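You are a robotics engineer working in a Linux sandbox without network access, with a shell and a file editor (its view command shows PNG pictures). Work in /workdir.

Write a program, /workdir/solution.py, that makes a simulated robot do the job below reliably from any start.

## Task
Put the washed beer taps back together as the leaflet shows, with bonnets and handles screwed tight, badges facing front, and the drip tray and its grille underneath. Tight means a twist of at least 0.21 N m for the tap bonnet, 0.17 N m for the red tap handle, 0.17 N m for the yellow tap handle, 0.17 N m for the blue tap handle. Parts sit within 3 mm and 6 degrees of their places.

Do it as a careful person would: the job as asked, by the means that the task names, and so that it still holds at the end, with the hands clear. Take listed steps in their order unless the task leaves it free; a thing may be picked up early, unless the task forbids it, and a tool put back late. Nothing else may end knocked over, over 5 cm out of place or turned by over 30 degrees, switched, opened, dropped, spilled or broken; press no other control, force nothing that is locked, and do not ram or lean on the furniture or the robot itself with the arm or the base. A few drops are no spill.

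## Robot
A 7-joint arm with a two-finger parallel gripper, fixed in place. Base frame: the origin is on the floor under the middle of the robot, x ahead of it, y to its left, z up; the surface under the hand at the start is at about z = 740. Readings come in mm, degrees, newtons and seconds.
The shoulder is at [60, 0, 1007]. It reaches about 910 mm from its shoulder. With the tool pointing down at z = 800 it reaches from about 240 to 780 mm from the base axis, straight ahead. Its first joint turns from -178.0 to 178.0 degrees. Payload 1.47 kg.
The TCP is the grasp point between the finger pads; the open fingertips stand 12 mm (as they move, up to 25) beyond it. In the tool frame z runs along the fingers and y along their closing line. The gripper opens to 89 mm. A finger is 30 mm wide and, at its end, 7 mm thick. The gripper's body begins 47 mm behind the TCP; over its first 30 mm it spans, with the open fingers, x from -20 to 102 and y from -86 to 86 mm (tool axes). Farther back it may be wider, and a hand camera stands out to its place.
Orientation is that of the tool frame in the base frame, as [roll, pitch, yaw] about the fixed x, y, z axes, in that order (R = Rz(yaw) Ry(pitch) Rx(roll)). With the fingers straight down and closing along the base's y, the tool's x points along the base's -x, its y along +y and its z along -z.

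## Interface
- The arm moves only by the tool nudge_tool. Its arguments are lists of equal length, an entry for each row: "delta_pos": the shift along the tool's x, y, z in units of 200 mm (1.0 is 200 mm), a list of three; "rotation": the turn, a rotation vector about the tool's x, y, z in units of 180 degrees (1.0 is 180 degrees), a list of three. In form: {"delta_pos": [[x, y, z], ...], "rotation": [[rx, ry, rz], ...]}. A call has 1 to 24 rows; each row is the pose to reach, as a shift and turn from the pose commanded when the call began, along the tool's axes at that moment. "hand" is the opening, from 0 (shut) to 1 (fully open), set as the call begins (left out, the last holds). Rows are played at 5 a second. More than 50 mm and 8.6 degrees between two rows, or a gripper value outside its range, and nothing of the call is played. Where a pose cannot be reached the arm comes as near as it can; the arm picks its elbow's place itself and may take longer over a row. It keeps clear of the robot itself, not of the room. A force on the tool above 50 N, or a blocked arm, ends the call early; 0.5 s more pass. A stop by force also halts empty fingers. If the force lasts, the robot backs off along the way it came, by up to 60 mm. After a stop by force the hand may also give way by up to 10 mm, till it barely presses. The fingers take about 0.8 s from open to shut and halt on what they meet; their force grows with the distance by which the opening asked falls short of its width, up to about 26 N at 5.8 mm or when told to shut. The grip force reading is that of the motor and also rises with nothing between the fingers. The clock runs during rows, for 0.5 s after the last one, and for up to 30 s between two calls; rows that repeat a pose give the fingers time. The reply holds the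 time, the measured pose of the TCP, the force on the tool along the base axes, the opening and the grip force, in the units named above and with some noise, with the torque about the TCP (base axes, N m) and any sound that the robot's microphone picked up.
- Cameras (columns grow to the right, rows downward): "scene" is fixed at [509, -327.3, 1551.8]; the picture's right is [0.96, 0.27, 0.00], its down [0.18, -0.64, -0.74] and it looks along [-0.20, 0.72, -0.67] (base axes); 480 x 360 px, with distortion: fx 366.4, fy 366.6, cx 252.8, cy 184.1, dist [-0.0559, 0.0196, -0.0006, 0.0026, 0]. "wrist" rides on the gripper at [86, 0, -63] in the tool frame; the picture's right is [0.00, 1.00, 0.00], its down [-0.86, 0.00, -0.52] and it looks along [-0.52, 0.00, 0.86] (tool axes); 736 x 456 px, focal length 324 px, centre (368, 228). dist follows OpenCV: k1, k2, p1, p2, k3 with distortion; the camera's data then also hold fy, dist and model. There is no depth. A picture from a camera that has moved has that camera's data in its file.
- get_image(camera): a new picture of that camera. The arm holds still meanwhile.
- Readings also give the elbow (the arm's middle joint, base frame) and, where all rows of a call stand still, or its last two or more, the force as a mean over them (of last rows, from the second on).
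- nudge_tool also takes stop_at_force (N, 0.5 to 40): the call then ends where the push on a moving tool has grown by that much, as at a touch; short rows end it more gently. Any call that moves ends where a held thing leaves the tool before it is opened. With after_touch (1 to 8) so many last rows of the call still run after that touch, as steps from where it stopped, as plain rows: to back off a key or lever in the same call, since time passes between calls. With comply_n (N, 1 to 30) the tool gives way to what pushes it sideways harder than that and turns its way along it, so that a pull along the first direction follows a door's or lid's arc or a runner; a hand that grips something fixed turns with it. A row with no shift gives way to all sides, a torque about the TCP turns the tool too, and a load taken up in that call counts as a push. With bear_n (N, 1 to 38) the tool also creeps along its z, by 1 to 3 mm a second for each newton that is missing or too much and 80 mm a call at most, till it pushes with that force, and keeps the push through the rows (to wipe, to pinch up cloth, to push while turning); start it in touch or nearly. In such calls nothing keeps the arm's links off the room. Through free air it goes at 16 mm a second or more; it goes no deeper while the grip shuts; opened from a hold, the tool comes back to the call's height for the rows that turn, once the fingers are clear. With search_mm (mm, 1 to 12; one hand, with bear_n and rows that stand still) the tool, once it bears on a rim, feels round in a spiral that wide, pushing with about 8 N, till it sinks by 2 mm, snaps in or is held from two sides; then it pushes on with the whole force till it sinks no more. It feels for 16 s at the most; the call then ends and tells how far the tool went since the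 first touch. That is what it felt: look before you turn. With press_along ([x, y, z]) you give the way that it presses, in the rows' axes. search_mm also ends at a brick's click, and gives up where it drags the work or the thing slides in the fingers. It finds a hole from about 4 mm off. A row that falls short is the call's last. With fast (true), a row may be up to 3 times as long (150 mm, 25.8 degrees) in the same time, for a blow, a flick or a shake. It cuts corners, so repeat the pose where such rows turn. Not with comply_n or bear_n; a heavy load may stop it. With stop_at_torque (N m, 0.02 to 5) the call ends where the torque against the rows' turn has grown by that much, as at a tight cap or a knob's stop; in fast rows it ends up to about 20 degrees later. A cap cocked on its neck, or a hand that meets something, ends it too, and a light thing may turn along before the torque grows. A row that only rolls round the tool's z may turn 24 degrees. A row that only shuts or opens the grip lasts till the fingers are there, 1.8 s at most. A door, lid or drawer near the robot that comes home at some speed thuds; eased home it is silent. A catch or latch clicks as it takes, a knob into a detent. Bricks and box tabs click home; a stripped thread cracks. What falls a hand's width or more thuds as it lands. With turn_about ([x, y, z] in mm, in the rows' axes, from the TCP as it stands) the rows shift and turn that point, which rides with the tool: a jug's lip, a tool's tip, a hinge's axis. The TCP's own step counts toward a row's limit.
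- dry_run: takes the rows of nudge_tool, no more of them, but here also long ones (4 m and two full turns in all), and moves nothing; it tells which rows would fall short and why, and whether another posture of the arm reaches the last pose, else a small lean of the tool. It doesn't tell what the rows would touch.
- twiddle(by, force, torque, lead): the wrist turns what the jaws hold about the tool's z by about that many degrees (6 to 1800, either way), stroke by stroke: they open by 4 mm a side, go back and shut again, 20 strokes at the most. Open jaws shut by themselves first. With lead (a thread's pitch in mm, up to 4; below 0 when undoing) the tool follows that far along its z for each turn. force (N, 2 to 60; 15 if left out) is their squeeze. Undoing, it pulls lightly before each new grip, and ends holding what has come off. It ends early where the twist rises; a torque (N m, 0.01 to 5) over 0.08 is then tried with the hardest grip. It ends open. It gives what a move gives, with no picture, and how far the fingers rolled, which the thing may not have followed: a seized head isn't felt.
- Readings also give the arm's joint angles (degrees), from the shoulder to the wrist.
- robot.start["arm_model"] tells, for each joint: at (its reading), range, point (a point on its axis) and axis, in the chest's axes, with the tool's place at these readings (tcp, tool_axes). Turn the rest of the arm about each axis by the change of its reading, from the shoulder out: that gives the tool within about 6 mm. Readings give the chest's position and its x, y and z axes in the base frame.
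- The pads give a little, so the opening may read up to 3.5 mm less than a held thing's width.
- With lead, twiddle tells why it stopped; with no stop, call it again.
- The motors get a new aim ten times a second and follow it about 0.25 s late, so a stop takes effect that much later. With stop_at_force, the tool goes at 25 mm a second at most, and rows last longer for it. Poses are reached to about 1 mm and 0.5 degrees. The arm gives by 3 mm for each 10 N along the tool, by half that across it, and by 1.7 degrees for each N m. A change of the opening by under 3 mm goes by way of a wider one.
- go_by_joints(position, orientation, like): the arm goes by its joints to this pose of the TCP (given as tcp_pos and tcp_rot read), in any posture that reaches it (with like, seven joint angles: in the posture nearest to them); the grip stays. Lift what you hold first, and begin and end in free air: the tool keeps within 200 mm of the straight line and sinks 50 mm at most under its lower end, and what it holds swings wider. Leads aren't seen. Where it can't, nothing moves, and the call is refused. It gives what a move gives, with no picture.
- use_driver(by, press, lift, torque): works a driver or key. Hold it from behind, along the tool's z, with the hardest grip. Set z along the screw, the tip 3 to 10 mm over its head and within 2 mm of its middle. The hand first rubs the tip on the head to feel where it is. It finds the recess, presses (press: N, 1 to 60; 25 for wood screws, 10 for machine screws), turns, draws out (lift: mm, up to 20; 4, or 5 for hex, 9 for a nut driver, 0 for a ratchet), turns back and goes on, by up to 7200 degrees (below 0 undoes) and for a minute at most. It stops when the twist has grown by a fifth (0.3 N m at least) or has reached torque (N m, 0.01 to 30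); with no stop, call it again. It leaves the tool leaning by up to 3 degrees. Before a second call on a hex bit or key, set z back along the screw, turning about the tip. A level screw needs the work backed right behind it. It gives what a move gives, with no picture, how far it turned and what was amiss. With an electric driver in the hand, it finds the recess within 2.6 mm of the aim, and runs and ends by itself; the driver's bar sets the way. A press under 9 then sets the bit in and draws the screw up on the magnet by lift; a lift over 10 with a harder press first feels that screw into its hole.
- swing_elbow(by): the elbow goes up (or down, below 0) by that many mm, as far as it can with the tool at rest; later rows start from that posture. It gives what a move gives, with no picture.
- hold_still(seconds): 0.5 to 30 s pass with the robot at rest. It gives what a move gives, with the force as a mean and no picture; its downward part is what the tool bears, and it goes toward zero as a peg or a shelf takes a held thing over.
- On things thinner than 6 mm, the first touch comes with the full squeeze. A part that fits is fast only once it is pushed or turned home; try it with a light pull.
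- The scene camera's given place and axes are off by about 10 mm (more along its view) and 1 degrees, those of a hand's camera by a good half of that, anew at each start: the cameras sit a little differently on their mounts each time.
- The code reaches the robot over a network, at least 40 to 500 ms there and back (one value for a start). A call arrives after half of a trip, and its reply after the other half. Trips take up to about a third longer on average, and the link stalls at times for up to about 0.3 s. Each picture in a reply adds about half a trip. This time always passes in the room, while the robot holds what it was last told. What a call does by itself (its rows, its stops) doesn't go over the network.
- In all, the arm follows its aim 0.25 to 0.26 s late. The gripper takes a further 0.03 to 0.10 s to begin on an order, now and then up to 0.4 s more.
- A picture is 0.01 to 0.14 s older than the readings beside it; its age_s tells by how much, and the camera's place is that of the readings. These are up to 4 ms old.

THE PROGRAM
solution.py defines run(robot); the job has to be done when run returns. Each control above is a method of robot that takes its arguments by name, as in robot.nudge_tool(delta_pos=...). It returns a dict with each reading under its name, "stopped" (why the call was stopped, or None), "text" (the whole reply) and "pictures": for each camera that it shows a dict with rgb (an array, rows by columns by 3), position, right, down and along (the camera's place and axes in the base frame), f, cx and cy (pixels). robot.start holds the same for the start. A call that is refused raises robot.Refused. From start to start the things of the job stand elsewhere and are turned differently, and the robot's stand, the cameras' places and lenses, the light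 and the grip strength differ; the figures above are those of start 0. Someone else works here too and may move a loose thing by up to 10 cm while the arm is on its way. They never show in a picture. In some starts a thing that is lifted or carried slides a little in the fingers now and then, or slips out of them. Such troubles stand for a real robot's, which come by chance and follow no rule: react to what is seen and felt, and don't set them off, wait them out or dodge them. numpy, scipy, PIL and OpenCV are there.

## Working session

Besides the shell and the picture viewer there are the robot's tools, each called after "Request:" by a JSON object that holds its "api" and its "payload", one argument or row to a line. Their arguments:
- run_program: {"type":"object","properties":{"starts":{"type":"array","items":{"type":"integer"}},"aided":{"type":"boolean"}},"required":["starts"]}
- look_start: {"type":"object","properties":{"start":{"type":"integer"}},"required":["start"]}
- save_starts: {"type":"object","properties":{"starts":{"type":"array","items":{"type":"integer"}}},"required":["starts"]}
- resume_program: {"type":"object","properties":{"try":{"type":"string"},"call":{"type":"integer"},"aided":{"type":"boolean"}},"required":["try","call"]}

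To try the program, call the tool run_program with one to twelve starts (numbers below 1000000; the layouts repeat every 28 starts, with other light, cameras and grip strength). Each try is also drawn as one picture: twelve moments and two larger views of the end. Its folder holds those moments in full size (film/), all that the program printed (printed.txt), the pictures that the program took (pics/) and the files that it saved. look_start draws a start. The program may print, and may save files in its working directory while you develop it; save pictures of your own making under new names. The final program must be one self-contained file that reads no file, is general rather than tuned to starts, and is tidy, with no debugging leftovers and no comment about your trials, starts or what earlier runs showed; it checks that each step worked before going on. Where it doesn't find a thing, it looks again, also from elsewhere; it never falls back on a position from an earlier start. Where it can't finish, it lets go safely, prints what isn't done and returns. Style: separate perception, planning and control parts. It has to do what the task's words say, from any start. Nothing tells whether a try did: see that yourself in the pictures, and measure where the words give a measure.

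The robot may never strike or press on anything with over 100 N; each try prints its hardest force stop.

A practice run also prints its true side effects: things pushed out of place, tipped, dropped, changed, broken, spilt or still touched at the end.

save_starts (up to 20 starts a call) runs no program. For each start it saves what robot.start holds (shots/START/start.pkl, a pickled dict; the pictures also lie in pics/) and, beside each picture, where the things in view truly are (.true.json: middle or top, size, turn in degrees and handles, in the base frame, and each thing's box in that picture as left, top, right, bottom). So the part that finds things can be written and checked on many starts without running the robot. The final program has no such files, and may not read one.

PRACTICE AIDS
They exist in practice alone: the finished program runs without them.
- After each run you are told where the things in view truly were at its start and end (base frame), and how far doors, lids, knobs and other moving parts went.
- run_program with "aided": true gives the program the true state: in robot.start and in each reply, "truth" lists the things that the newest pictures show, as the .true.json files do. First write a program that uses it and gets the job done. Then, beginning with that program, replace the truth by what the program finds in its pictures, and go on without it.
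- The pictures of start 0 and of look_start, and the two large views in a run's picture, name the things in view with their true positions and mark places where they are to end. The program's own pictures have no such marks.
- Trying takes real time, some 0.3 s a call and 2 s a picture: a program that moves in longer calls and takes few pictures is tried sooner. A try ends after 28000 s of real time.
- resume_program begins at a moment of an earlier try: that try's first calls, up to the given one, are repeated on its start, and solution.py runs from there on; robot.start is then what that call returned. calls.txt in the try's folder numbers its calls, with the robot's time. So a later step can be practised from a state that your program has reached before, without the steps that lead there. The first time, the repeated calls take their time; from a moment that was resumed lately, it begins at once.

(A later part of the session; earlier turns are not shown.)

```bash
cd /workdir; cat src/65_grips.py src/70_arm.py
```

```text
# ======================================================================================
# Planning: how to hold the things
# ======================================================================================

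WIDTH = {"washer": 19.0, "seal": 19.0, "collar": 19.0, "bonnet": 30.0, "handle": 25.0, "badge": 58.0,
         "tray": TRAY_WALL, "grille": 2 * FIN_HALF[1]}
PLAY = {"washer": 12.0, "seal": 12.0, "collar": 12.0, "bonnet": 12.0, "handle": 14.0, "badge": 10.0,
        "tray": 20.0, "grille": 18.0}
HOVER = {"washer": 24.0, "seal": 24.0, "collar": 24.0, "bonnet": 34.0, "handle": 36.0, "badge": 55.0,
         "tray": 38.0, "grille": 32.0}
PITCHES = {"ring": (0, -10, -20, -30, -40, -48, -54, -58, -62), "bonnet": (0, -8, -16, -24, -34, -45, -55, -62),
           "handle": (0, -8, -16, -24, -32, -40, -50), "badge": (-30, -20, -40, -10, -50, -60), "tray": (0,),
           "grille": (-55, -50, -60)}
TURNING_PITCHES = (-62, -55, -45, -30, 0, 12, 20, 28, 36)
PAD_HALF, TIP_LIFT, TRAY_STAGE = 15.0, 1.5, 28.0


@dataclass
class Grip:
    """Where the tool shuts on a thing, how wide and from how high it comes, and what speaks against it."""
    pose: Pose
    opening: float
    hover: float
    cost: float = 0.0


def pinch(point, yaw, pitch, width, along=0.0):
    """The pose with a point between the fingertips' edges, so far along them from their middles."""
    axes = Pose(point, yaw, pitch).axes
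    return unwound(Pose(point - fingertip_depth(width) * axes[:, 2] - along * axes[:, 0], yaw, pitch))


def lowest_fingertip(pose, width):
    corners = [(x, y, fingertip_depth(width)) for x in (-PAD_HALF, PAD_HALF) for y in (-width / 2 - 7, width / 2 + 7)]
    return pose.frame.outer(corners)[:, 2].min()


def faces_robot(frame):
    """Whether a frame's -x side is the one that is nearer to the robot."""
    return abs(wrap(frame.yaw - azimuth(frame.origin))) < 90


def ring_grips(thing, pitch, cramped):
    width, opening, hover = WIDTH[thing.kind], WIDTH[thing.kind] + PLAY[thing.kind], HOVER[thing.kind]
    slope = np.radians(max(abs(pitch), 0.1))
    from_corner = np.clip(1.6 / np.tan(slope) - 0.9, 0.0, PAD_HALF)
    ways = [(TIP_LIFT, from_corner - PAD_HALF, opening, 0.0)]
    if cramped:
        ways = [(TIP_LIFT, from_corner - PAD_HALF, width + 7, 1.5),
                (PLATE_TOP + TIP_LIFT, from_corner - PAD_HALF, opening - 3, 14.0 - HEIGHT[thing.kind])]
        ways += [(TIP_LIFT, along, opening - 3, 1.0) for along in (-10.0, 10.0) if pitch == 0]
    return [Grip(pinch(thing.frame.outer((lift + from_corner * np.sin(slope)) * UP), yaw, pitch, width, along),
                 wide, hover - 10 * cramped, cost)
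            for lift, along, wide, cost in ways for yaw in range(0, 360, 5 if cramped else 10)]


def knob_grips(thing, pitch, cramped):
    """For a handle that stands, or a bonnet on either of its ends."""
    kind, width = thing.kind, WIDTH[thing.kind]
    height = {"bonnet": max(12.0, 5.0 + PAD_HALF * np.sin(np.radians(abs(pitch)))), "handle": 62.0}[kind]
    point = thing.middle + (height - HEIGHT[kind] / 2) * UP
    return [Grip(pinch(point, yaw, pitch, width), width + PLAY[kind] - 5 * cramped, HOVER[kind] - 10 * cramped, 1.5 * cramped)
            for yaw in range(0, 360, 10)]


def badge_grips(thing, pitch, cramped):
    """Across the disc, from the side of its face; if cramped, also along a slanted diameter."""
    level = pinch(np.zeros(3), 180, pitch, WIDTH["badge"])
    level = level.shifted(7.0 * level.axes[:, 2]).frame
    return [Grip(unwound(Pose.of(thing.frame @ Frame(BADGE_CENTRE * UP, turn_by([slant, 0, 0])) @ level, 0.0)),
                 WIDTH["badge"] + PLAY["badge"], HOVER["badge"] - 25 * cramped, 0.05 * abs(slant) + 0.02 * abs(pitch + 30))
            for slant in (range(-40, 41, 10) if cramped else [0])]


def pan_grips(thing, pitch, cramped):
    """The tray by its front wall, the grille by one of its fins."""
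    kind, frame, width = thing.kind, thing.frame, WIDTH[thing.kind]
    opening = width + PLAY[kind] - 10 * cramped
    if not faces_robot(frame):
        frame = frame @ Frame.flat(0, 0, 0, 180)
    if kind == "tray":
        wall = frame.outer((TRAY_WALL / 2 - TRAY_HALF[0], 0, 8.0))
        return [Grip(pinch(wall, frame.yaw + turn, pitch, width), opening, HOVER[kind]) for turn in (-90, 90)]
    corners = [frame.outer((-6, y, GRILLE_TOP + TIP_LIFT)) for y in (-FIN_Y, FIN_Y)]
    return [Grip(replace(pinch(corner, frame.yaw - 180, pitch, width, -PAD_HALF), bent_up=True), opening, HOVER[kind])
            for corner in corners]


def lying_grips(thing, pitch, cramped):
    """Across a thing that lies on its side, leaning along it, with the pads' low corners beside it."""
    kind, width = thing.kind, WIDTH[thing.kind]
    spot = thing.frame.outer({"handle": 64.0, "badge": BADGE_CENTRE}.get(kind, HEIGHT[kind] / 2) * UP)
    rise = {"handle": 11.5, "badge": BADGE_HALF}.get(kind, width / 2) - TIP_LIFT
    slope, side = np.radians(max(abs(pitch), 0.1)), np.copysign(1.0, pitch)
    ahead, behind = min(rise / np.tan(slope), 2 * PAD_HALF * np.cos(slope)), rise * np.tan(slope)
    lifts = [0.0] + [lift for lift in (3.5, 7.0) if cramped and lift < rise - 0.5]
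    slants, tilt = [0], np.eye(3)
    if kind == "badge":
        slants = range(-45, 46, 15)
        tilt = Rotation.align_vectors([np.sign(thing.frame.axes[2, 0]) * thing.frame.axes[:, 0]], [UP])[0].as_matrix()
    found = []
    for slant, end, lift in product(slants, (0, 180), lifts):
        yaw = bearing(thing.axis @ tilt) + slant + end
        level = pinch((lift - rise) * UP - side * (ahead - behind) / 2 * heading(yaw), yaw, pitch, width, side * PAD_HALF)
        found.append(Grip(unwound(Pose.of(Frame(spot, tilt) @ level.frame, 0.0)), width + 14 - 7 * cramped,
                          2 * rise + 18 - 8 * cramped, 0.4 * lift + 0.04 * abs(slant) + 1.5 * cramped))
    return found


def grips(thing, pitch, cramped=False):
    """Ways to hold a thing with this pitch; if cramped, ways that need less room."""
    if thing.lying:
        return lying_grips(thing, pitch, cramped)
    kinds = {"bonnet": knob_grips, "handle": knob_grips, "badge": badge_grips, "tray": pan_grips, "grille": pan_grips}
    return kinds.get(thing.kind, ring_grips)(thing, pitch, cramped)


# ======================================================================================
# Planning: how to bring the things to their seats
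# ======================================================================================

YAW_STEP, LONGEST_STROKE, SHORTEST_STROKE = 10, 180, 50
ENOUGH, STEEPEST = 7.0, 80.0


@dataclass
class Placing:
    """A tool pose with the part on its seat, and how far it can be screwed from there."""
    pose: Pose
    score: float
    stroke: float = 0.0


def hold_of(thing, pose):
    """A thing's frame in the tool's frame. Of a ring's two like ends, the one at the hand is its top."""
    held = pose.frame.inverse() @ thing.frame
    return pose.frame.inverse() @ thing.reversed.frame if thing.kind in RINGS and held.axes[2, 2] > 0 else held


def seating(seat, held, bent_up=False):
    """The tool pose that puts a held thing on a seat."""
    return unwound(Pose.of(seat @ held.inverse(), 0.0, bent_up))


def entry_height(kind):
    """How far over its seat a part is brought before it is lowered."""
    return {"badge": 32.0, "tray": 26.0, "grille": 22.0}.get(kind, STUD_TOP + 17.0 - SEAT[kind])


def plan_placing(scene, thing, tap, pose):
    """The best way to seat a thing that the tool holds from this pose, or None."""
    kind, held, seat = thing.kind, hold_of(thing, pose), scene.seat(thing.kind, tap)
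    room = Room(scene.solids(thing, None if kind == "badge" else tap), scene.floor, WIDTH[kind] + PLAY[kind] / 2)
    if (seat @ held.inverse()).axes[2, 2] > -np.cos(np.radians(STEEPEST)):
        return None

    def clearance(seated):
        return min(ENOUGH, room.clearance(*(seated.raised(share * entry_height(kind)) for share in (0, 0.5, 1))))

    if kind in ("badge", "tray", "grille"):
        flip = 180.0 * (kind != "badge" and not faces_robot(thing.frame))
        seat = seat @ Frame.flat(-TRAY_STAGE * (kind == "tray"), 0, 0, flip)
        options = [Placing(seated, clearance(seated)) for seated in (seating(seat, held, bent) for bent in (pose.bent_up, True))]
        return next((option for option in options if option.score > -1.5), None)

    middle = seating(seat, held)
    middle = middle.turned_about(seat.origin, azimuth(seat.origin) - 180 - middle.yaw)
    poses = [middle.turned_about(seat.origin, turn) for turn in range(170, -171, -YAW_STEP)]
    gaps = np.array([clearance(seated) for seated in poses])
    options = []
    for first, seated in enumerate(poses):
        if gaps[first] > 0.5:
            options.append(Placing(seated, gaps[first] - 0.004 * abs(seated.yaw - pose.yaw) - 6.0 * (kind in SCREWED)))
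        for stroke in range(SHORTEST_STROKE, LONGEST_STROKE + 1, YAW_STEP) if kind in SCREWED else ():
            swept = gaps[first:first + stroke // YAW_STEP + 1]
            if len(swept) > stroke // YAW_STEP and swept.min() > 1.0:
                off_middle = abs(seated.yaw - stroke / 2 - middle.yaw)
                options.append(Placing(seated, swept.min() / 2 + 0.025 * stroke - 0.002 * off_middle, stroke))
    return max(options, key=lambda option: option.score, default=None)


def lean_cost(thing, pitch):
    if thing.lying or thing.kind in ("badge", "grille"):
        return 0.0
    return (0.12 if thing.kind in SCREWED else 0.06) * abs(pitch)


def free_grips(scene, thing, pitch, cramped):
    """The grips with this pitch that nothing is in the way of, the best first."""
    solids, found = scene.solids(thing) + thing.solids[1:] * (thing.kind == "badge"), []
    room = lru_cache(lambda opening: Room(solids, scene.floor, opening))
    for grip in grips(thing, pitch, cramped):
        gap = room(grip.opening).clearance(*(grip.pose.raised(share * grip.hover) for share in (0, 0.5, 1.1)))
        if gap > 0.3 and lowest_fingertip(grip.pose, WIDTH[thing.kind]) > scene.floor + 0.3:
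            posture = Posture.of(grip.pose)
            strain = 0.004 * abs(posture.twist + 60) + 0.1 * max(posture.stretch - 620, 0)
            squeeze = max(ENOUGH - gap, 0) + 0.05 * np.clip(20 - room(grip.opening).headroom(grip.pose), 0, 30)
            misses = sum(abs(wrap(missed.yaw - grip.pose.yaw, 180)) < 25 and abs(missed.pitch - grip.pose.pitch) < 12
                         for missed in thing.missed_grips)
            found.append(replace(grip, cost=grip.cost + squeeze + strain + lean_cost(thing, pitch) + 6.0 * misses))
    return sorted(found, key=lambda grip: grip.cost)


def plan_transfer(scene, thing, tap):
    """The best grip for taking a loose thing straight to its seat, or None."""
    kind, best = thing.kind, None
    for cramped in (False, True):
        for pitch in TURNING_PITCHES if thing.lying else PITCHES["ring" if kind in RINGS else kind]:
            if best and best.cost < lean_cost(thing, pitch) + 1.0 + 4.0 * cramped:
                break
            alike = not thing.lying and kind in RINGS + SCREWED
            for grip in free_grips(scene, thing, pitch, cramped)[:1 if alike else None]:
                placing = plan_placing(scene, thing, tap, grip.pose)
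                if placing:
                    grip.cost += max(ENOUGH - placing.score, 0) / 2 + 3.0 * (placing.pose.bent_up != grip.pose.bent_up)
                    best = grip if best is None or grip.cost < best.cost else best
    return best


def plan_strokes(scene, thing, tap):
    """The best way to take hold of a part that is on its thread and turn it, or None."""
    options = []
    for pitch in PITCHES[thing.kind][:5]:
        placing = plan_placing(scene, thing, tap, grips(thing, pitch)[0].pose)
        if placing and placing.stroke:
            options.append(replace(placing, score=placing.score - 1.5 * lean_cost(thing, pitch)))
    return max(options, key=lambda option: option.score, default=None)


def plan_badges(scene):
    """The order of the badges in which they are least in each other's way."""
    @lru_cache
    def cost(colour, before):
        supposed = scene
        for other in before:
            for badge in supposed.loose("badge", other):
                supposed, _ = supposed.supposing(badge, scene.seat("badge", other), other)
        grip = next((plan_transfer(supposed, badge, colour) for badge in supposed.loose("badge", colour)), None)
        return grip.cost if grip else 100.0

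    return min(permutations(TAP_Y), key=lambda order: sum(cost(colour, frozenset(order[:i])) ** 2 for i, colour in enumerate(order)))


def stopovers(scene, thing, pose):
    """Tool poses at which a thing that is held from this pose rests on the bench or in its rack."""
    held = hold_of(thing, pose)
    tilt = np.degrees(np.arctan2(held.axes[0, 2], -held.axes[2, 2]))
    if thing.kind == "badge":
        yield from (seating(slot @ Frame.flat(0, 0, 0, flip), held) for slot in scene.free_slots(thing) for flip in (0, 180))
    balls = np.vstack([solid.balls(2.0) for solid in thing.body])
    for spot, quarter, yaw in product(scene.free_spots(thing), (0, 1, -1, 2, -2), range(0, 360, 30)):
        tool = Pose(np.zeros(3), azimuth(spot) - 180 + wrap(yaw), tilt + 90 * quarter)
        rest = replace(thing, frame=tool.frame @ held)
        stable = {"badge": rest.lying, "handle": rest.axis[2] > -0.5, "bonnet": True}.get(thing.kind, rest.lying or rest.axis[2] > 0)
        if stable and -64 < tool.pitch < 45:
            lowest = np.min(rest.frame.outer(balls[:, :3])[:, 2] - balls[:, 3])
            yield unwound(tool.shifted(spot - rest.middle * [1, 1, 0] - lowest * UP))


def plan_stopover(scene, thing, tap, pose):
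    """Where to set a held thing down, scored by how easily it then gets to its seat; or None."""
    held, options = hold_of(thing, pose), []
    room = Room(scene.solids(thing), scene.floor, WIDTH[thing.kind] + 8)
    for rest in stopovers(scene, thing, pose):
        gap = room.clearance(*(rest.raised(rise) for rise in (0.5, 20, 40)))
        if gap > 0.5:
            grip = plan_transfer(*scene.supposing(thing, rest.frame @ held), tap)
            options.append(Placing(rest, min(gap - ENOUGH, 0) - (grip.cost if grip else 50.0)))
            if options[-1].score > -9.0 or sum(option.score > -50 for option in options) > 3 or len(options) > 40:
                break
    return max(options, key=lambda option: option.score, default=None)


def plan_detour(scene, thing, tap):
    """A grip for moving or turning a thing that can't be taken straight to its seat, or None."""
    options = []
    for cramped, pitch in product((False, True), TURNING_PITCHES):
        for grip in free_grips(scene, thing, pitch, cramped)[:2 if thing.lying else 1]:
            stopover = plan_stopover(scene, thing, tap, grip.pose)
            options += [replace(grip, cost=grip.cost - stopover.score)] if stopover else []
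        if any(grip.cost < 18.0 for grip in options):
            break
    return min(options, key=lambda grip: grip.cost, default=None)


# ======================================================================================
# Control: the arm
# ======================================================================================

ROW_SHIFT, ROW_TURN, ROW_ROLL, MOST_ROWS = 48.0, 8.2, 22.0, 24


class Trouble(Exception):
    """A step did not go as it should."""


class Slipped(Trouble):
    """What the hand held is no longer in it."""


class Hopeless(Trouble):
    """Trying again would not help."""


class Arm:
    """Moves the tool through poses in the base frame and takes pictures."""

    def __init__(self, robot):
        self.robot = robot
        self.mount = Mount()
        self.reading = robot.start
        self.aim = Pose.of(self.tool, 0.0)

    @property
    def tool(self):
        axes = Rotation.from_euler("xyz", self.reading["tcp_rot"], degrees=True).as_matrix()
        return Frame(np.array(self.reading["tcp_pos"], float), axes)

    @property
    def pose(self):
        return Pose.of(self.tool, self.aim.yaw, self.aim.bent_up)

    @property
    def opening(self):
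        return float(self.reading["opening"])

    @property
    def force(self):
        return np.array(self.reading["force"], float)

    def play(self, poses, opening=None, **options):
        """Run one call through these poses; True if it got to their end."""
        start = self.aim.frame
        rows = [start.inverse() @ pose.frame for pose in poses]
        if opening is not None:
            options["hand"] = float(np.clip(opening / FULL_OPENING, 0.0, 1.0))
        reply = self.robot.nudge_tool(delta_pos=[(row.origin / 200).tolist() for row in rows],
                                      rotation=[(turn_vector(row.axes) / 180).tolist() for row in rows],
                                      **options)
        self.reading, self.aim = reply, poses[-1]
        done = not reply["stopped"] and "out of reach" not in reply["text"]
        return self.check(done and "bear_n" not in options)

    def check(self, arrived):
        """Take note of where a call has left the tool, and of whether its load is still there."""
        if not arrived:
            self.aim = self.pose
        if "left the tool" in (self.reading["stopped"] or ""):
            raise Slipped("it slipped out of the fingers")
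        return arrived

    def rows_to(self, start, end, step):
        """Poses on the straight way between two poses, with a soft start and end."""
        shift = np.linalg.norm(end.point - start.point)
        lean = np.hypot(end.pitch - start.pitch, end.roll - start.roll)
        turn = abs(end.yaw - start.yaw)
        upright = max(abs(start.pitch), abs(start.roll), lean, shift) < 0.01
        length = max(shift / step, turn / ROW_ROLL if upright else (turn + lean) / ROW_TURN)
        ease = [0.3, 0.65] if length > 1.5 and step > 15 else []
        steps = np.array(ease + [1.0] * max(1, int(np.ceil(length - 2 * sum(ease)))) + ease[::-1])
        return [start.towards(end, share) for share in np.cumsum(steps) / steps.sum()]

    def go(self, *waypoints, step=ROW_SHIFT, rest=1, opening=None, **options):
        """Go straight from waypoint to waypoint; True if nothing stopped the tool."""
        rows = []
        for waypoint in waypoints:
            rows += self.rows_to(rows[-1] if rows else self.aim, waypoint, step)
        rows += [waypoints[-1]] * rest
        while rows:
            count = sum(1 for _ in takewhile(lambda row: abs(row.yaw - self.aim.yaw) < 170, rows[:MOST_ROWS]))
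            if not self.play(rows[:count], opening, **options):
                return False
            rows, opening = rows[count:], None
        return True

    def move(self, *waypoints, **options):
        """Like go, for ways that ought to be free."""
        if not self.go(*waypoints, **options):
            miss = np.linalg.norm(self.pose.point - waypoints[-1].point)
            if self.reading["stopped"] or miss > 4.0:
                raise Trouble(f"a move ended {miss:.0f} mm short: {self.reading['stopped'] or 'out of reach'}")

    def true_up(self):
        """In free air, take out any lasting offset between the aim and the measured pose."""
        target, misses = self.aim, []
        for rise in (8.0, 4.0, 0.0):
            self.move(target.raised(rise), step=3.0)
            misses.append(self.pose.point - self.aim.point)
        note(self, f"true up {np.array(misses).tolist()}")
        self.aim = replace(self.pose, point=target.point + np.mean(misses, axis=0))
        self.move(target, step=3.0)

    def set_opening(self, opening):
        self.play([self.aim] * 2, opening)
        return self.opening

    def raise_elbow(self):
        """Bring the elbow back over the line from the shoulder to the wrist, if it has strayed."""
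        side = heading(azimuth(Posture.of(self.aim).wrist) + 90)
        if abs((np.array(self.reading["elbow"]) - SHOULDER) @ side) > 45:
            self.reading = self.robot.swing_elbow(by=150)

    def jump(self, pose):
        """Go by the joints to a pose in free air."""
        angles = Rotation.from_matrix(pose.axes).as_euler("xyz", degrees=True)
        self.reading = self.robot.go_by_joints(position=pose.point.tolist(), orientation=angles.tolist(),
                                               like=[float(angle) for angle in Posture.of(pose).joints])
        self.aim = pose
        self.check(not self.reading["stopped"])
        self.true_up()

    def look(self):
        picture = self.robot.get_image(camera="wrist")["pictures"]["wrist"]
        return View(picture, self.tool, self.opening, self.mount)
```

```bash
cd /workdir; cat src/75_hand.py src/80_fitting.py src/90_run.py
```

```text
# ======================================================================================
# Control: looking round, fetching and carrying
# ======================================================================================

# Tool poses in the tower's frame (point, yaw, pitch) from which the whole work place is seen.
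SURVEY = [((-215, 30, 330), -30, 22), ((-270, 220, 330), -25, 10), ((-290, 290, 290), -5, 0),
          ((-230, -190, 330), -50, 0), ((-230, -260, 330), -130, -10), ((-60, -290, 310), -180, -28),
          ((-15, 0, 375), -180, -27), ((-150, 230, 320), -180, -20), ((-250, 130, 330), -270, 0),
          ((-110, -190, 330), -265, 22)]


def within_reach(pose):
    """The pose, turned and drawn in as far as the arm needs."""
    for _ in range(40):
        posture = Posture.of(pose)
        if abs(posture.twist) > WIDEST_TWIST - 8:
            pose = replace(pose, yaw=pose.yaw + 4 * np.sign(posture.twist))
        elif posture.stretch > LONGEST_STRETCH - 14:
            pose = pose.shifted(-10 * heading(azimuth(pose.point)))
    return pose


def survey_poses(tower):
    return [within_reach(Pose(tower.outer(point), tower.yaw + yaw, pitch)) for point, yaw, pitch in SURVEY]


def first_survey(arm):
    """Find the tower from high up, look at the bench from all round it, and build the scene."""
    views, sightings = [], []
    for side in (20, 60, -25, 0, 40, -50):
        pose = Pose(SHOULDER * [1, 1, 0] + 340 * heading(side) + (NOMINAL_BENCH_Z + 430) * UP, side - 40.0)
        (arm.move if views else arm.jump)(pose)
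        views.append(arm.look())
        sightings.append(find_tower(views[-1]))
        if sightings[-1][1] > 0.75:
            break
    rough, score = max(sightings, key=lambda sighting: sighting[1])
    if score < 0.55:
        raise Trouble("the tower is nowhere to be seen")
    survey = survey_poses(rough)
    for pose in survey:
        arm.move(pose, rest=2)
        views.append(arm.look())
    calibrate(arm.mount, views)
    tower, support = refine_tower(views[-len(survey):], rough)
    if support < GOOD_SUPPORT:
        raise Trouble("the tower's place could not be measured")
    return Scene(tower, survey, views[-len(survey):])


class Hand:
    """Goes about the scene without touching it, takes things up and sets them down."""

    def __init__(self, arm, scene):
        self.arm, self.scene = arm, scene
        self.thing, self.held = None, None
        self.perch = arm.aim

    def room(self, opening):
        load = [solid.within(self.held) for solid in self.thing.body] if self.thing else []
        return Room(self.scene.solids(self.thing), self.scene.floor, opening, load)

    def travel(self, goal, opening=None):
        arm = self.arm
        if goal.bent_up != arm.aim.bent_up:
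            tower = self.scene.tower
            spot = tower.outer((-90, np.copysign(290, tower.inner(goal.point)[1] - 150), 280))
            switch = within_reach(unwound(Pose(spot, azimuth(spot) - 180, -15.0)))
            postures = [switch, replace(switch, pitch=-80.0, bent_up=True)]
            self.travel(postures[arm.aim.bent_up], opening)
            arm.jump(postures[goal.bent_up])
        way = self.room(max(arm.opening, opening or 0.0)).route(arm.aim, goal)
        if way is None:
            raise Trouble("there is no clear way")
        if len(way) > 1 and not self.thing:
            arm.move(way[0], opening=opening, rest=0)
            arm.raise_elbow()
            way, opening = way[1:], None
        arm.move(*way, opening=opening)
        arm.raise_elbow()
        self.perch = goal
        if self.thing and arm.opening < WIDTH[self.thing.kind] / 2:
            raise Slipped("it is no longer in the fingers")

    def back_off(self):
        """Go up again to where the last way through free air ended."""
        arm = self.arm
        if np.linalg.norm((self.perch.point - arm.aim.point)[:2]) < 80 and self.perch.point[2] > arm.aim.point[2]:
            arm.go(arm.aim.at_height(self.perch.point[2]), step=10.0, stop_at_force=20)

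    def look_from(self, poses):
        """Pictures from these poses, each raised as far as is needed to be well clear."""
        arm, views, room = self.arm, [], self.room(FULL_OPENING)
        for pose in poses:
            raised = (within_reach(pose.raised(rise)) for rise in range(0, 200, 20))
            clear = next((higher for higher in raised if room.clearance(higher) > 15), None)
            if clear:
                self.travel(clear)
                if arm.opening < FULL_OPENING - 5:
                    arm.set_opening(FULL_OPENING)
                views.append(arm.look())
        return views

    def look_around(self, point):
        """Pictures of a spot from three sides."""
        back = azimuth(point) - 180
        above = point + 170 * UP
        return self.look_from([Pose(above - 20 * heading(back + turn), back + turn, -12.0) for turn in (70, 0, -70)])

    def look_elsewhere(self):
        """Look for the missing things from other places than before."""
        shifts = self.scene.tower.axes @ np.array([[45, -45, -40], [-45, 45, -40]]).T
        for shift in shifts.T:
            if self.scene.missing():
                self.scene.take_stock(self.look_from([pose.shifted(shift) for pose in self.scene.survey]))

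    def search(self, thing):
        """Look for a lost thing where it was last known, then all over the bench; True if it is found."""
        scene = self.scene
        last = thing.middle * [1, 1, 0] + scene.floor * UP
        close = self.look_around(last)
        for standing in scene.spot({thing.kind}, close, scene.around(last, 140)) if close else ():
            if standing.name == thing.name and scene.vacant(standing):
                if thing.kind in ("badge", "handle") + PANS:
                    thing.frame = standing.frame
                    scene.things.append(thing)
                    return True
                if scene.identify(thing, close, standing.middle):
                    return True
        if scene.identify(thing, close, last):
            return True
        views = self.look_from(scene.survey)
        known = Space([solid for other in scene.things for solid in other.solids if other.kind not in PANS])
        spots = [spot for spot in scene.novelties(views) if known.distance(spot + 5 * UP, 20.0) > 2.0]
        print('      novelties', [scene.tower.inner(spot)[:2] for spot in spots])
        return any(scene.identify(thing, views + close + self.look_around(spot), spot) for spot in spots[:8])

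    def choose(self, things, tap):
        """Of some things, the one that is easiest to get, and its grip."""
        for plan in (plan_transfer, plan_detour):
            options = [(thing, plan(self.scene, thing, tap)) for thing in things]
            options = [(thing, grip) for thing, grip in options if grip]
            if options:
                return min(options, key=lambda option: option[1].cost)
        raise Hopeless("it is out of reach" if things else "it is nowhere to be seen")

    def fetch(self, kind, tap):
        """Take up a part of this kind, after a last look at it from close by."""
        arm, scene = self.arm, self.scene
        if not scene.loose(kind, tap):
            self.look_elsewhere()
        thing, grip = self.choose(scene.loose(kind, tap), tap)
        for _ in range(6):
            thing.missed_grips += (grip.pose,)
            self.travel(grip.pose.raised(grip.hover), grip.opening)
            before = replace(thing)
            if not (scene.find_again(thing, [arm.look()], 40) or scene.find_again(thing, self.look_around(thing.middle), 140)):
                scene.lose(thing)
                raise Trouble("it is no longer where it was")
            change = thing.frame @ before.frame.inverse()
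            note(arm, f"shift {thing.middle - before.middle} turn {turn_vector(change.axes)}")
            still = np.linalg.norm(thing.middle - before.middle) < 3.0 and np.linalg.norm(turn_vector(change.axes)) < 5.0
            if still and np.linalg.norm(arm.aim.point - grip.pose.point) < grip.hover + 5:
                pose = Pose.of(change @ grip.pose.frame, grip.pose.yaw, grip.pose.bent_up)
                return self.grasp(thing, replace(grip, pose=pose))
            thing.missed_grips = thing.missed_grips[:-1]
            thing, grip = self.choose([thing], tap)
        raise Trouble("it does not keep still")

    def grasp(self, thing, grip):
        arm, pose = self.arm, grip.pose
        arm.go(pose.raised(grip.hover - 3), pose.raised(3.0), pose, step=5.0, stop_at_force=5)
        note(arm, f"miss {arm.pose.point - pose.point}")
        if arm.pose.point[2] - pose.point[2] > 3.0:
            raise Trouble("the fingers met something on their way down to it")
        width = arm.set_opening(0.0)
        if abs(width - WIDTH[thing.kind] + 0.5) > 2.2:
            arm.set_opening(max(grip.opening, width + 4))
            self.scene.lose(thing)
            raise Trouble(f"the fingers shut to {width:.1f} mm on it")
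        self.thing, self.held, thing.missed_grips = thing, hold_of(thing, pose), thing.missed_grips[:-1]
        self.held.origin[[0, 2]] += (pose.point - arm.pose.point) @ pose.axes[:, [0, 2]]
        if not arm.go(pose.raised(1.1 * grip.hover), step=10.0, stop_at_force=12, rest=0):
            self.release(8)
            thing.missed_grips += (pose,)
            raise Trouble("it does not come free")

    def bring(self, plan, rise):
        """Carry the load to some height over where a plan wants the tool; the plan's result or None.

        The load is looked at there, and the plan is made anew if it has moved in the fingers.
        """
        arm, thing = self.arm, self.thing
        for _ in range(3):
            thing.frame = arm.tool @ self.held
            placing = plan(arm.pose)
            if placing is None:
                return None
            self.travel(placing.pose.raised(rise))
            moved = in_fingers(replace(thing, frame=arm.tool @ self.held), arm.look())
            if moved is None:
                break
            self.held = arm.tool.inverse() @ moved
        return placing

    def lower(self, rest, force, below=3.0):
        """Lower the hand till it meets something; returns how high over the given pose it then is."""
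        arm, slow = self.arm, rest.raised(5.0)
        if arm.aim.point[2] < slow.point[2] + 3 or arm.go(slow, step=5.0, stop_at_force=force, rest=0):
            arm.go(rest.raised(-below), step=2.5, stop_at_force=force)
        return arm.pose.point[2] - rest.point[2]

    def release(self, play):
        thing, self.thing = self.thing, None
        thing.frame = self.arm.tool @ self.held
        self.arm.set_opening(WIDTH[thing.kind] + play)

    def set_down(self, tap):
        """Set the load down where it is easy to take up again."""
        thing = self.thing
        stopover = self.bring(lambda pose: plan_stopover(self.scene, thing, tap, pose), 35.0)
        if stopover is None:
            raise Hopeless("there is no room to set it down")
        height = self.lower(stopover.pose, 5)
        self.held = (self.arm.tool.inverse() @ Frame(-height * UP, np.eye(3))) @ self.arm.tool @ self.held
        self.release(8)
        thing.missed_grips = ()
        self.back_off()

    def recover(self, trouble, tap):
        """After some trouble, get the hand empty and into free air."""
        arm, thing = self.arm, self.thing
        if thing and (isinstance(trouble, Slipped) or arm.opening < WIDTH[thing.kind] / 2):
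            thing.frame, self.thing = arm.tool @ self.held, None
            self.scene.lose(thing)
            arm.set_opening(WIDTH[thing.kind] + 6)
        self.back_off()
        if self.thing:
            self.set_down(tap)


# ======================================================================================
# Control: fitting the parts
# ======================================================================================

THREAD_PITCH, THREAD_LENGTH = 1.5, 4.5
TIGHT = {"bonnet": 0.21, "handle": 0.17}
SNUG = 0.12
FEELING = [radius * heading(angle) for radius, angles in ((1.8, range(0, 360, 90)), (3.5, range(22, 360, 45)))
           for angle in angles]


class Fitter:
    """Puts one part in its place, makes it fast, and checks that it is there."""

    def __init__(self, hand, kind, tap):
        self.hand, self.arm, self.scene = hand, hand.arm, hand.scene
        self.kind, self.tap, self.seat = kind, tap, hand.scene.seat(kind, tap)
        self.turned = 0.0

    @property
    def thing(self):
        return self.hand.thing or self.scene.fitted(self.kind, self.tap)

    def place(self):
        """Put the held part on its seat and let go; False if that can't be done the way it is held."""
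        hand, kind, thing = self.hand, self.kind, self.thing
        placing = hand.bring(lambda pose: plan_placing(self.scene, thing, self.tap, pose), entry_height(kind))
        if placing is None:
            return False
        if kind == "grille":
            hand.lower(placing.pose, 4)
        elif kind in RINGS:
            self.feel_in(placing.pose, STUD_TOP - SEAT[kind] - 8.0, 8)
        else:
            self.feel_in(placing.pose.raised(THREAD_LENGTH * (kind in SCREWED)), 4.0, 8 if kind in SCREWED else 6)
        self.turned = 0.0
        if placing.stroke:
            self.stroke(placing.stroke, 15.0, stop_at_torque=SNUG)
        hand.release({"tray": 13, "grille": 9}.get(kind, 7))
        thing.fitted_at = self.tap
        if kind != "tray":
            thing.frame = self.seat
        return True

    def finish(self):
        """Bring the part from where it was put to where it has to be, and check that."""
        {"bonnet": self.tighten, "handle": self.tighten, "tray": self.push_home, "grille": self.bed_in}.get(
            self.kind, self.confirm)()

    def feel_in(self, seated, slack, force):
        """Lower the part; where it catches more than slack over its seat, try again beside that."""
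        arm = self.arm
        height = self.hand.lower(seated, force)
        for shift in FEELING:
            if height < slack:
                break
            note(arm, f"catches at {height:.1f} off {arm.pose.point - seated.point}")
            arm.move(arm.aim.raised(4.0), seated.shifted(shift).raised(height + 4.0), step=4.0)
            height = self.hand.lower(seated.shifted(shift), force)
        note(arm, f"{self.kind} rests at {height:.1f} off {(arm.pose.point - seated.point)[:2]}")
        if height >= slack:
            raise Trouble("it does not go in")

    def shows_seated(self, thing, views):
        """Whether the views show a thing within a little of its seat's height."""
        found, support = refined(replace(thing, frame=self.seat), views, "z")
        miss = self.seat.inner(found.frame.origin)
        note(self.arm, f"inspect {thing.name} {miss} support {support:.2f}")
        return support > 0.4 and abs(miss[2]) < 2.5

    def look_at_seat(self):
        point = self.seat.outer(HEIGHT[self.kind] * UP)
        back = azimuth(point) - 180
        return self.hand.look_from([Pose(point + 50 * UP + 40 * heading(back), back + turn, -10.0) for turn in (100, -100)])

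    def confirm(self):
        thing = self.thing
        self.arm.move(self.arm.aim.raised(55 if self.kind == "badge" else entry_height(self.kind)), step=20.0)
        if not (self.shows_seated(thing, [self.arm.look()]) or self.shows_seated(thing, self.look_at_seat())):
            self.scene.lose(thing)
            raise Trouble("it is not to be seen in its place")

    def stroke(self, angle, step, **options):
        """Shut the fingers and turn the part clockwise by up to an angle; True if it went all the way."""
        arm, start = self.arm, self.arm.aim
        turns = np.linspace(0, angle, int(np.ceil(angle / step)) + 1)
        rows = [start.turned_about(self.seat.origin, -turn).raised(-THREAD_PITCH * turn / 360) for turn in turns]
        free = arm.play(rows[:1] + rows, 0.0, fast=abs(start.pitch) > 0.1, **options)
        note(arm, f"{self.turned:.0f} + {start.yaw - arm.aim.yaw:.0f} pitch {arm.aim.pitch:.0f}")
        self.turned += start.yaw - arm.aim.yaw
        if abs(arm.opening - WIDTH[self.kind]) > 3.0:
            raise Slipped("it is not on its thread")
        return free

    def next_stroke(self, strokes, angle, step, **options):
        """Open the fingers, turn them back, and make a stroke."""
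        arm = self.arm
        start = strokes.pose.raised(max(THREAD_LENGTH - THREAD_PITCH * self.turned / 360, 0.0))
        back = start.yaw - arm.aim.yaw
        shares = np.linspace(1, 0, int(abs(back) / 21) + 2)[1:]
        rows = [start.turned_about(self.seat.origin, -back * share) for share in shares]
        if not arm.play([arm.aim] + rows, WIDTH[self.kind] + 8, fast=True):
            raise Trouble("the hand does not turn freely round it")
        return self.stroke(min(angle, strokes.stroke), step, **options)

    def run_down(self, strokes):
        """Turn the part till it is tight; False if it never gets so."""
        limit = self.turned + 1800
        while self.turned < limit:
            if not self.next_stroke(strokes, LONGEST_STROKE, 17.0, stop_at_torque=SNUG):
                if not self.next_stroke(strokes, 88, 22.0, stop_at_torque=TIGHT[self.kind] + 0.03):
                    return True
        return False

    def tighten(self):
        """A stroke that is stopped springs back, so the last one is let slip in the pads."""
        arm, kind, thing = self.arm, self.kind, self.thing
        strokes = plan_strokes(self.scene, thing, self.tap)
        if strokes is None:
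            raise Hopeless("there is no room to turn it")
        if abs(strokes.pose.pitch - arm.aim.pitch) > 1.5 or np.linalg.norm(strokes.pose.point - arm.aim.point) > 25:
            self.hand.back_off()
            self.hand.travel(strokes.pose.raised(entry_height(kind) + THREAD_LENGTH), WIDTH[kind] + 8)
            if self.hand.lower(strokes.pose.raised(THREAD_LENGTH), 6, below=0.0) > 3.0:
                raise Trouble("the fingers do not get round it")
        try:
            if not self.run_down(strokes):
                raise Hopeless("it does not get tight")
            for _ in range(3):
                self.next_stroke(strokes, 66, 22.0)
                twist = arm.reading["ft_torque"][2]
                if twist >= TIGHT[kind]:
                    break
        except Slipped:
            self.scene.lose(thing)
            raise
        finally:
            arm.set_opening(WIDTH[kind] + 8)
        spy(arm, kind)
        note(arm, f"twist {twist}")
        self.confirm()

    def push_home(self):
        """Push the tray to the back of its holder with the shut fingertips."""
        arm, tower, tray = self.arm, self.scene.tower, self.thing
        self.hand.back_off()
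        behind = TRAY_X - TRAY_HALF[0] - TRAY_STAGE - 20
        pusher = unwound(Pose(tower.outer((behind, 0, 12 + fingertip_depth(0))), tower.yaw - 90, 0.0, 15.0))
        self.hand.travel(pusher.raised(35), 0.0)
        arm.move(pusher, step=15.0)
        arm.go(pusher.shifted(55 * tower.axes[:, 0]), step=4.0, stop_at_force=8)
        note(arm, f"pushed {tower.inner(arm.pose.point)}")
        arm.move(pusher, pusher.raised(35), step=15.0)
        found, support = refined(replace(tray, frame=self.seat), [arm.look()], "xyc", (6, 4, 2))
        miss = self.seat.inverse() @ found.frame
        note(arm, f"tray {miss.origin} {miss.yaw:.1f} {support:.2f}")
        if support < GOOD_SUPPORT or np.linalg.norm(miss.origin) > 2.8:
            self.scene.lose(tray)
            raise Trouble("it is not home in its holder")
        tray.frame = found.frame

    def bed_in(self):
        """Feel how high the grille's ends lie, and ease in any that rests on the tray's rim."""
        arm, hand, level = self.arm, self.hand, 0
        opening = WIDTH["grille"] + 9
        ends = [grip.pose.raised(-TIP_LIFT) for grip in pan_grips(self.thing, arm.aim.pitch if arm.aim.bent_up else -55, False)]
        ends.sort(key=lambda end: np.linalg.norm(end.point - arm.aim.point))
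        for end in ends * 4:
            if np.linalg.norm(end.point - arm.aim.point) > 15:
                hand.back_off()
                hand.travel(end.raised(HOVER["grille"]), opening)
            else:
                arm.move(end.raised(8.0), step=4.0)
            height = hand.lower(end, 3)
            note(arm, f"grille end at {height:.1f}")
            level = level + 1 if abs(height) < 2.5 else 0
            if level == 2:
                return hand.back_off()
            if not level:
                if height > 13.0 or arm.set_opening(0.0) < WIDTH["grille"] / 2:
                    break
                try:
                    self.feel_in(end, 2.5, 4)
                finally:
                    arm.set_opening(opening)
        self.scene.lose(self.thing)
        raise Trouble("it does not lie level in the tray")


# ======================================================================================
# The job
# ======================================================================================

LOWER_PARTS = ("washer", "seal", "bonnet", "collar")
AFTER_BADGES = ([(kind, "blue") for kind in LOWER_PARTS + ("handle",)]
                + [(kind, tap) for tap in ("yellow", "red") for kind in LOWER_PARTS]
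                + [("handle", "yellow"), ("handle", "red"), ("tray", "holder"), ("grille", "holder")])
MOST_TRIES = 8


def find_lost(hand, fitter):
    """Search for what is lost. What is not on the bench may have dropped onto its seat."""
    scene = hand.scene
    while scene.lost:
        thing = scene.lost.pop()
        if hand.search(thing):
            note(hand.arm, f"found {scene.tower.inner(thing.middle)} axis {thing.axis}")
        elif np.linalg.norm((thing.middle - fitter.seat.origin)[:2]) < 30:
            if fitter.shows_seated(thing, fitter.look_at_seat()):
                thing.frame, thing.fitted_at = fitter.seat, fitter.tap
                scene.things.append(thing)


def do_step(hand, kind, tap):
    """Fit one part; returns None, or why that could not be done."""
    fitter, trouble = Fitter(hand, kind, tap), None
    for _ in range(MOST_TRIES):
        try:
            if trouble:
                hand.recover(trouble, tap)
                if isinstance(trouble, Hopeless):
                    break
                find_lost(hand, fitter)
                trouble = None
            if not fitter.thing:
                hand.fetch(kind, tap)
                if not fitter.place():
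                    hand.set_down(tap)
                    continue
            fitter.finish()
            return None
        except (Trouble, hand.arm.robot.Refused) as problem:
            trouble = problem
            note(hand.arm, f"TROUBLE {trouble} at {hand.scene.tower.inner(hand.arm.pose.point)}")
            hand.arm.look()
    return str(trouble or "it could not be brought into a grip that suits")


def run(robot):
    arm = Arm(robot)
    scene = first_survey(arm)
    hand = Hand(arm, scene)
    hand.look_elsewhere()
    for kind, tap in ([("badge", tap) for tap in plan_badges(scene)] + AFTER_BADGES)[PICK]:
        reason = do_step(hand, kind, tap)
        if reason:
            print("NOT DONE:", kind, tap, reason)
    hand.travel(scene.survey[0])
```

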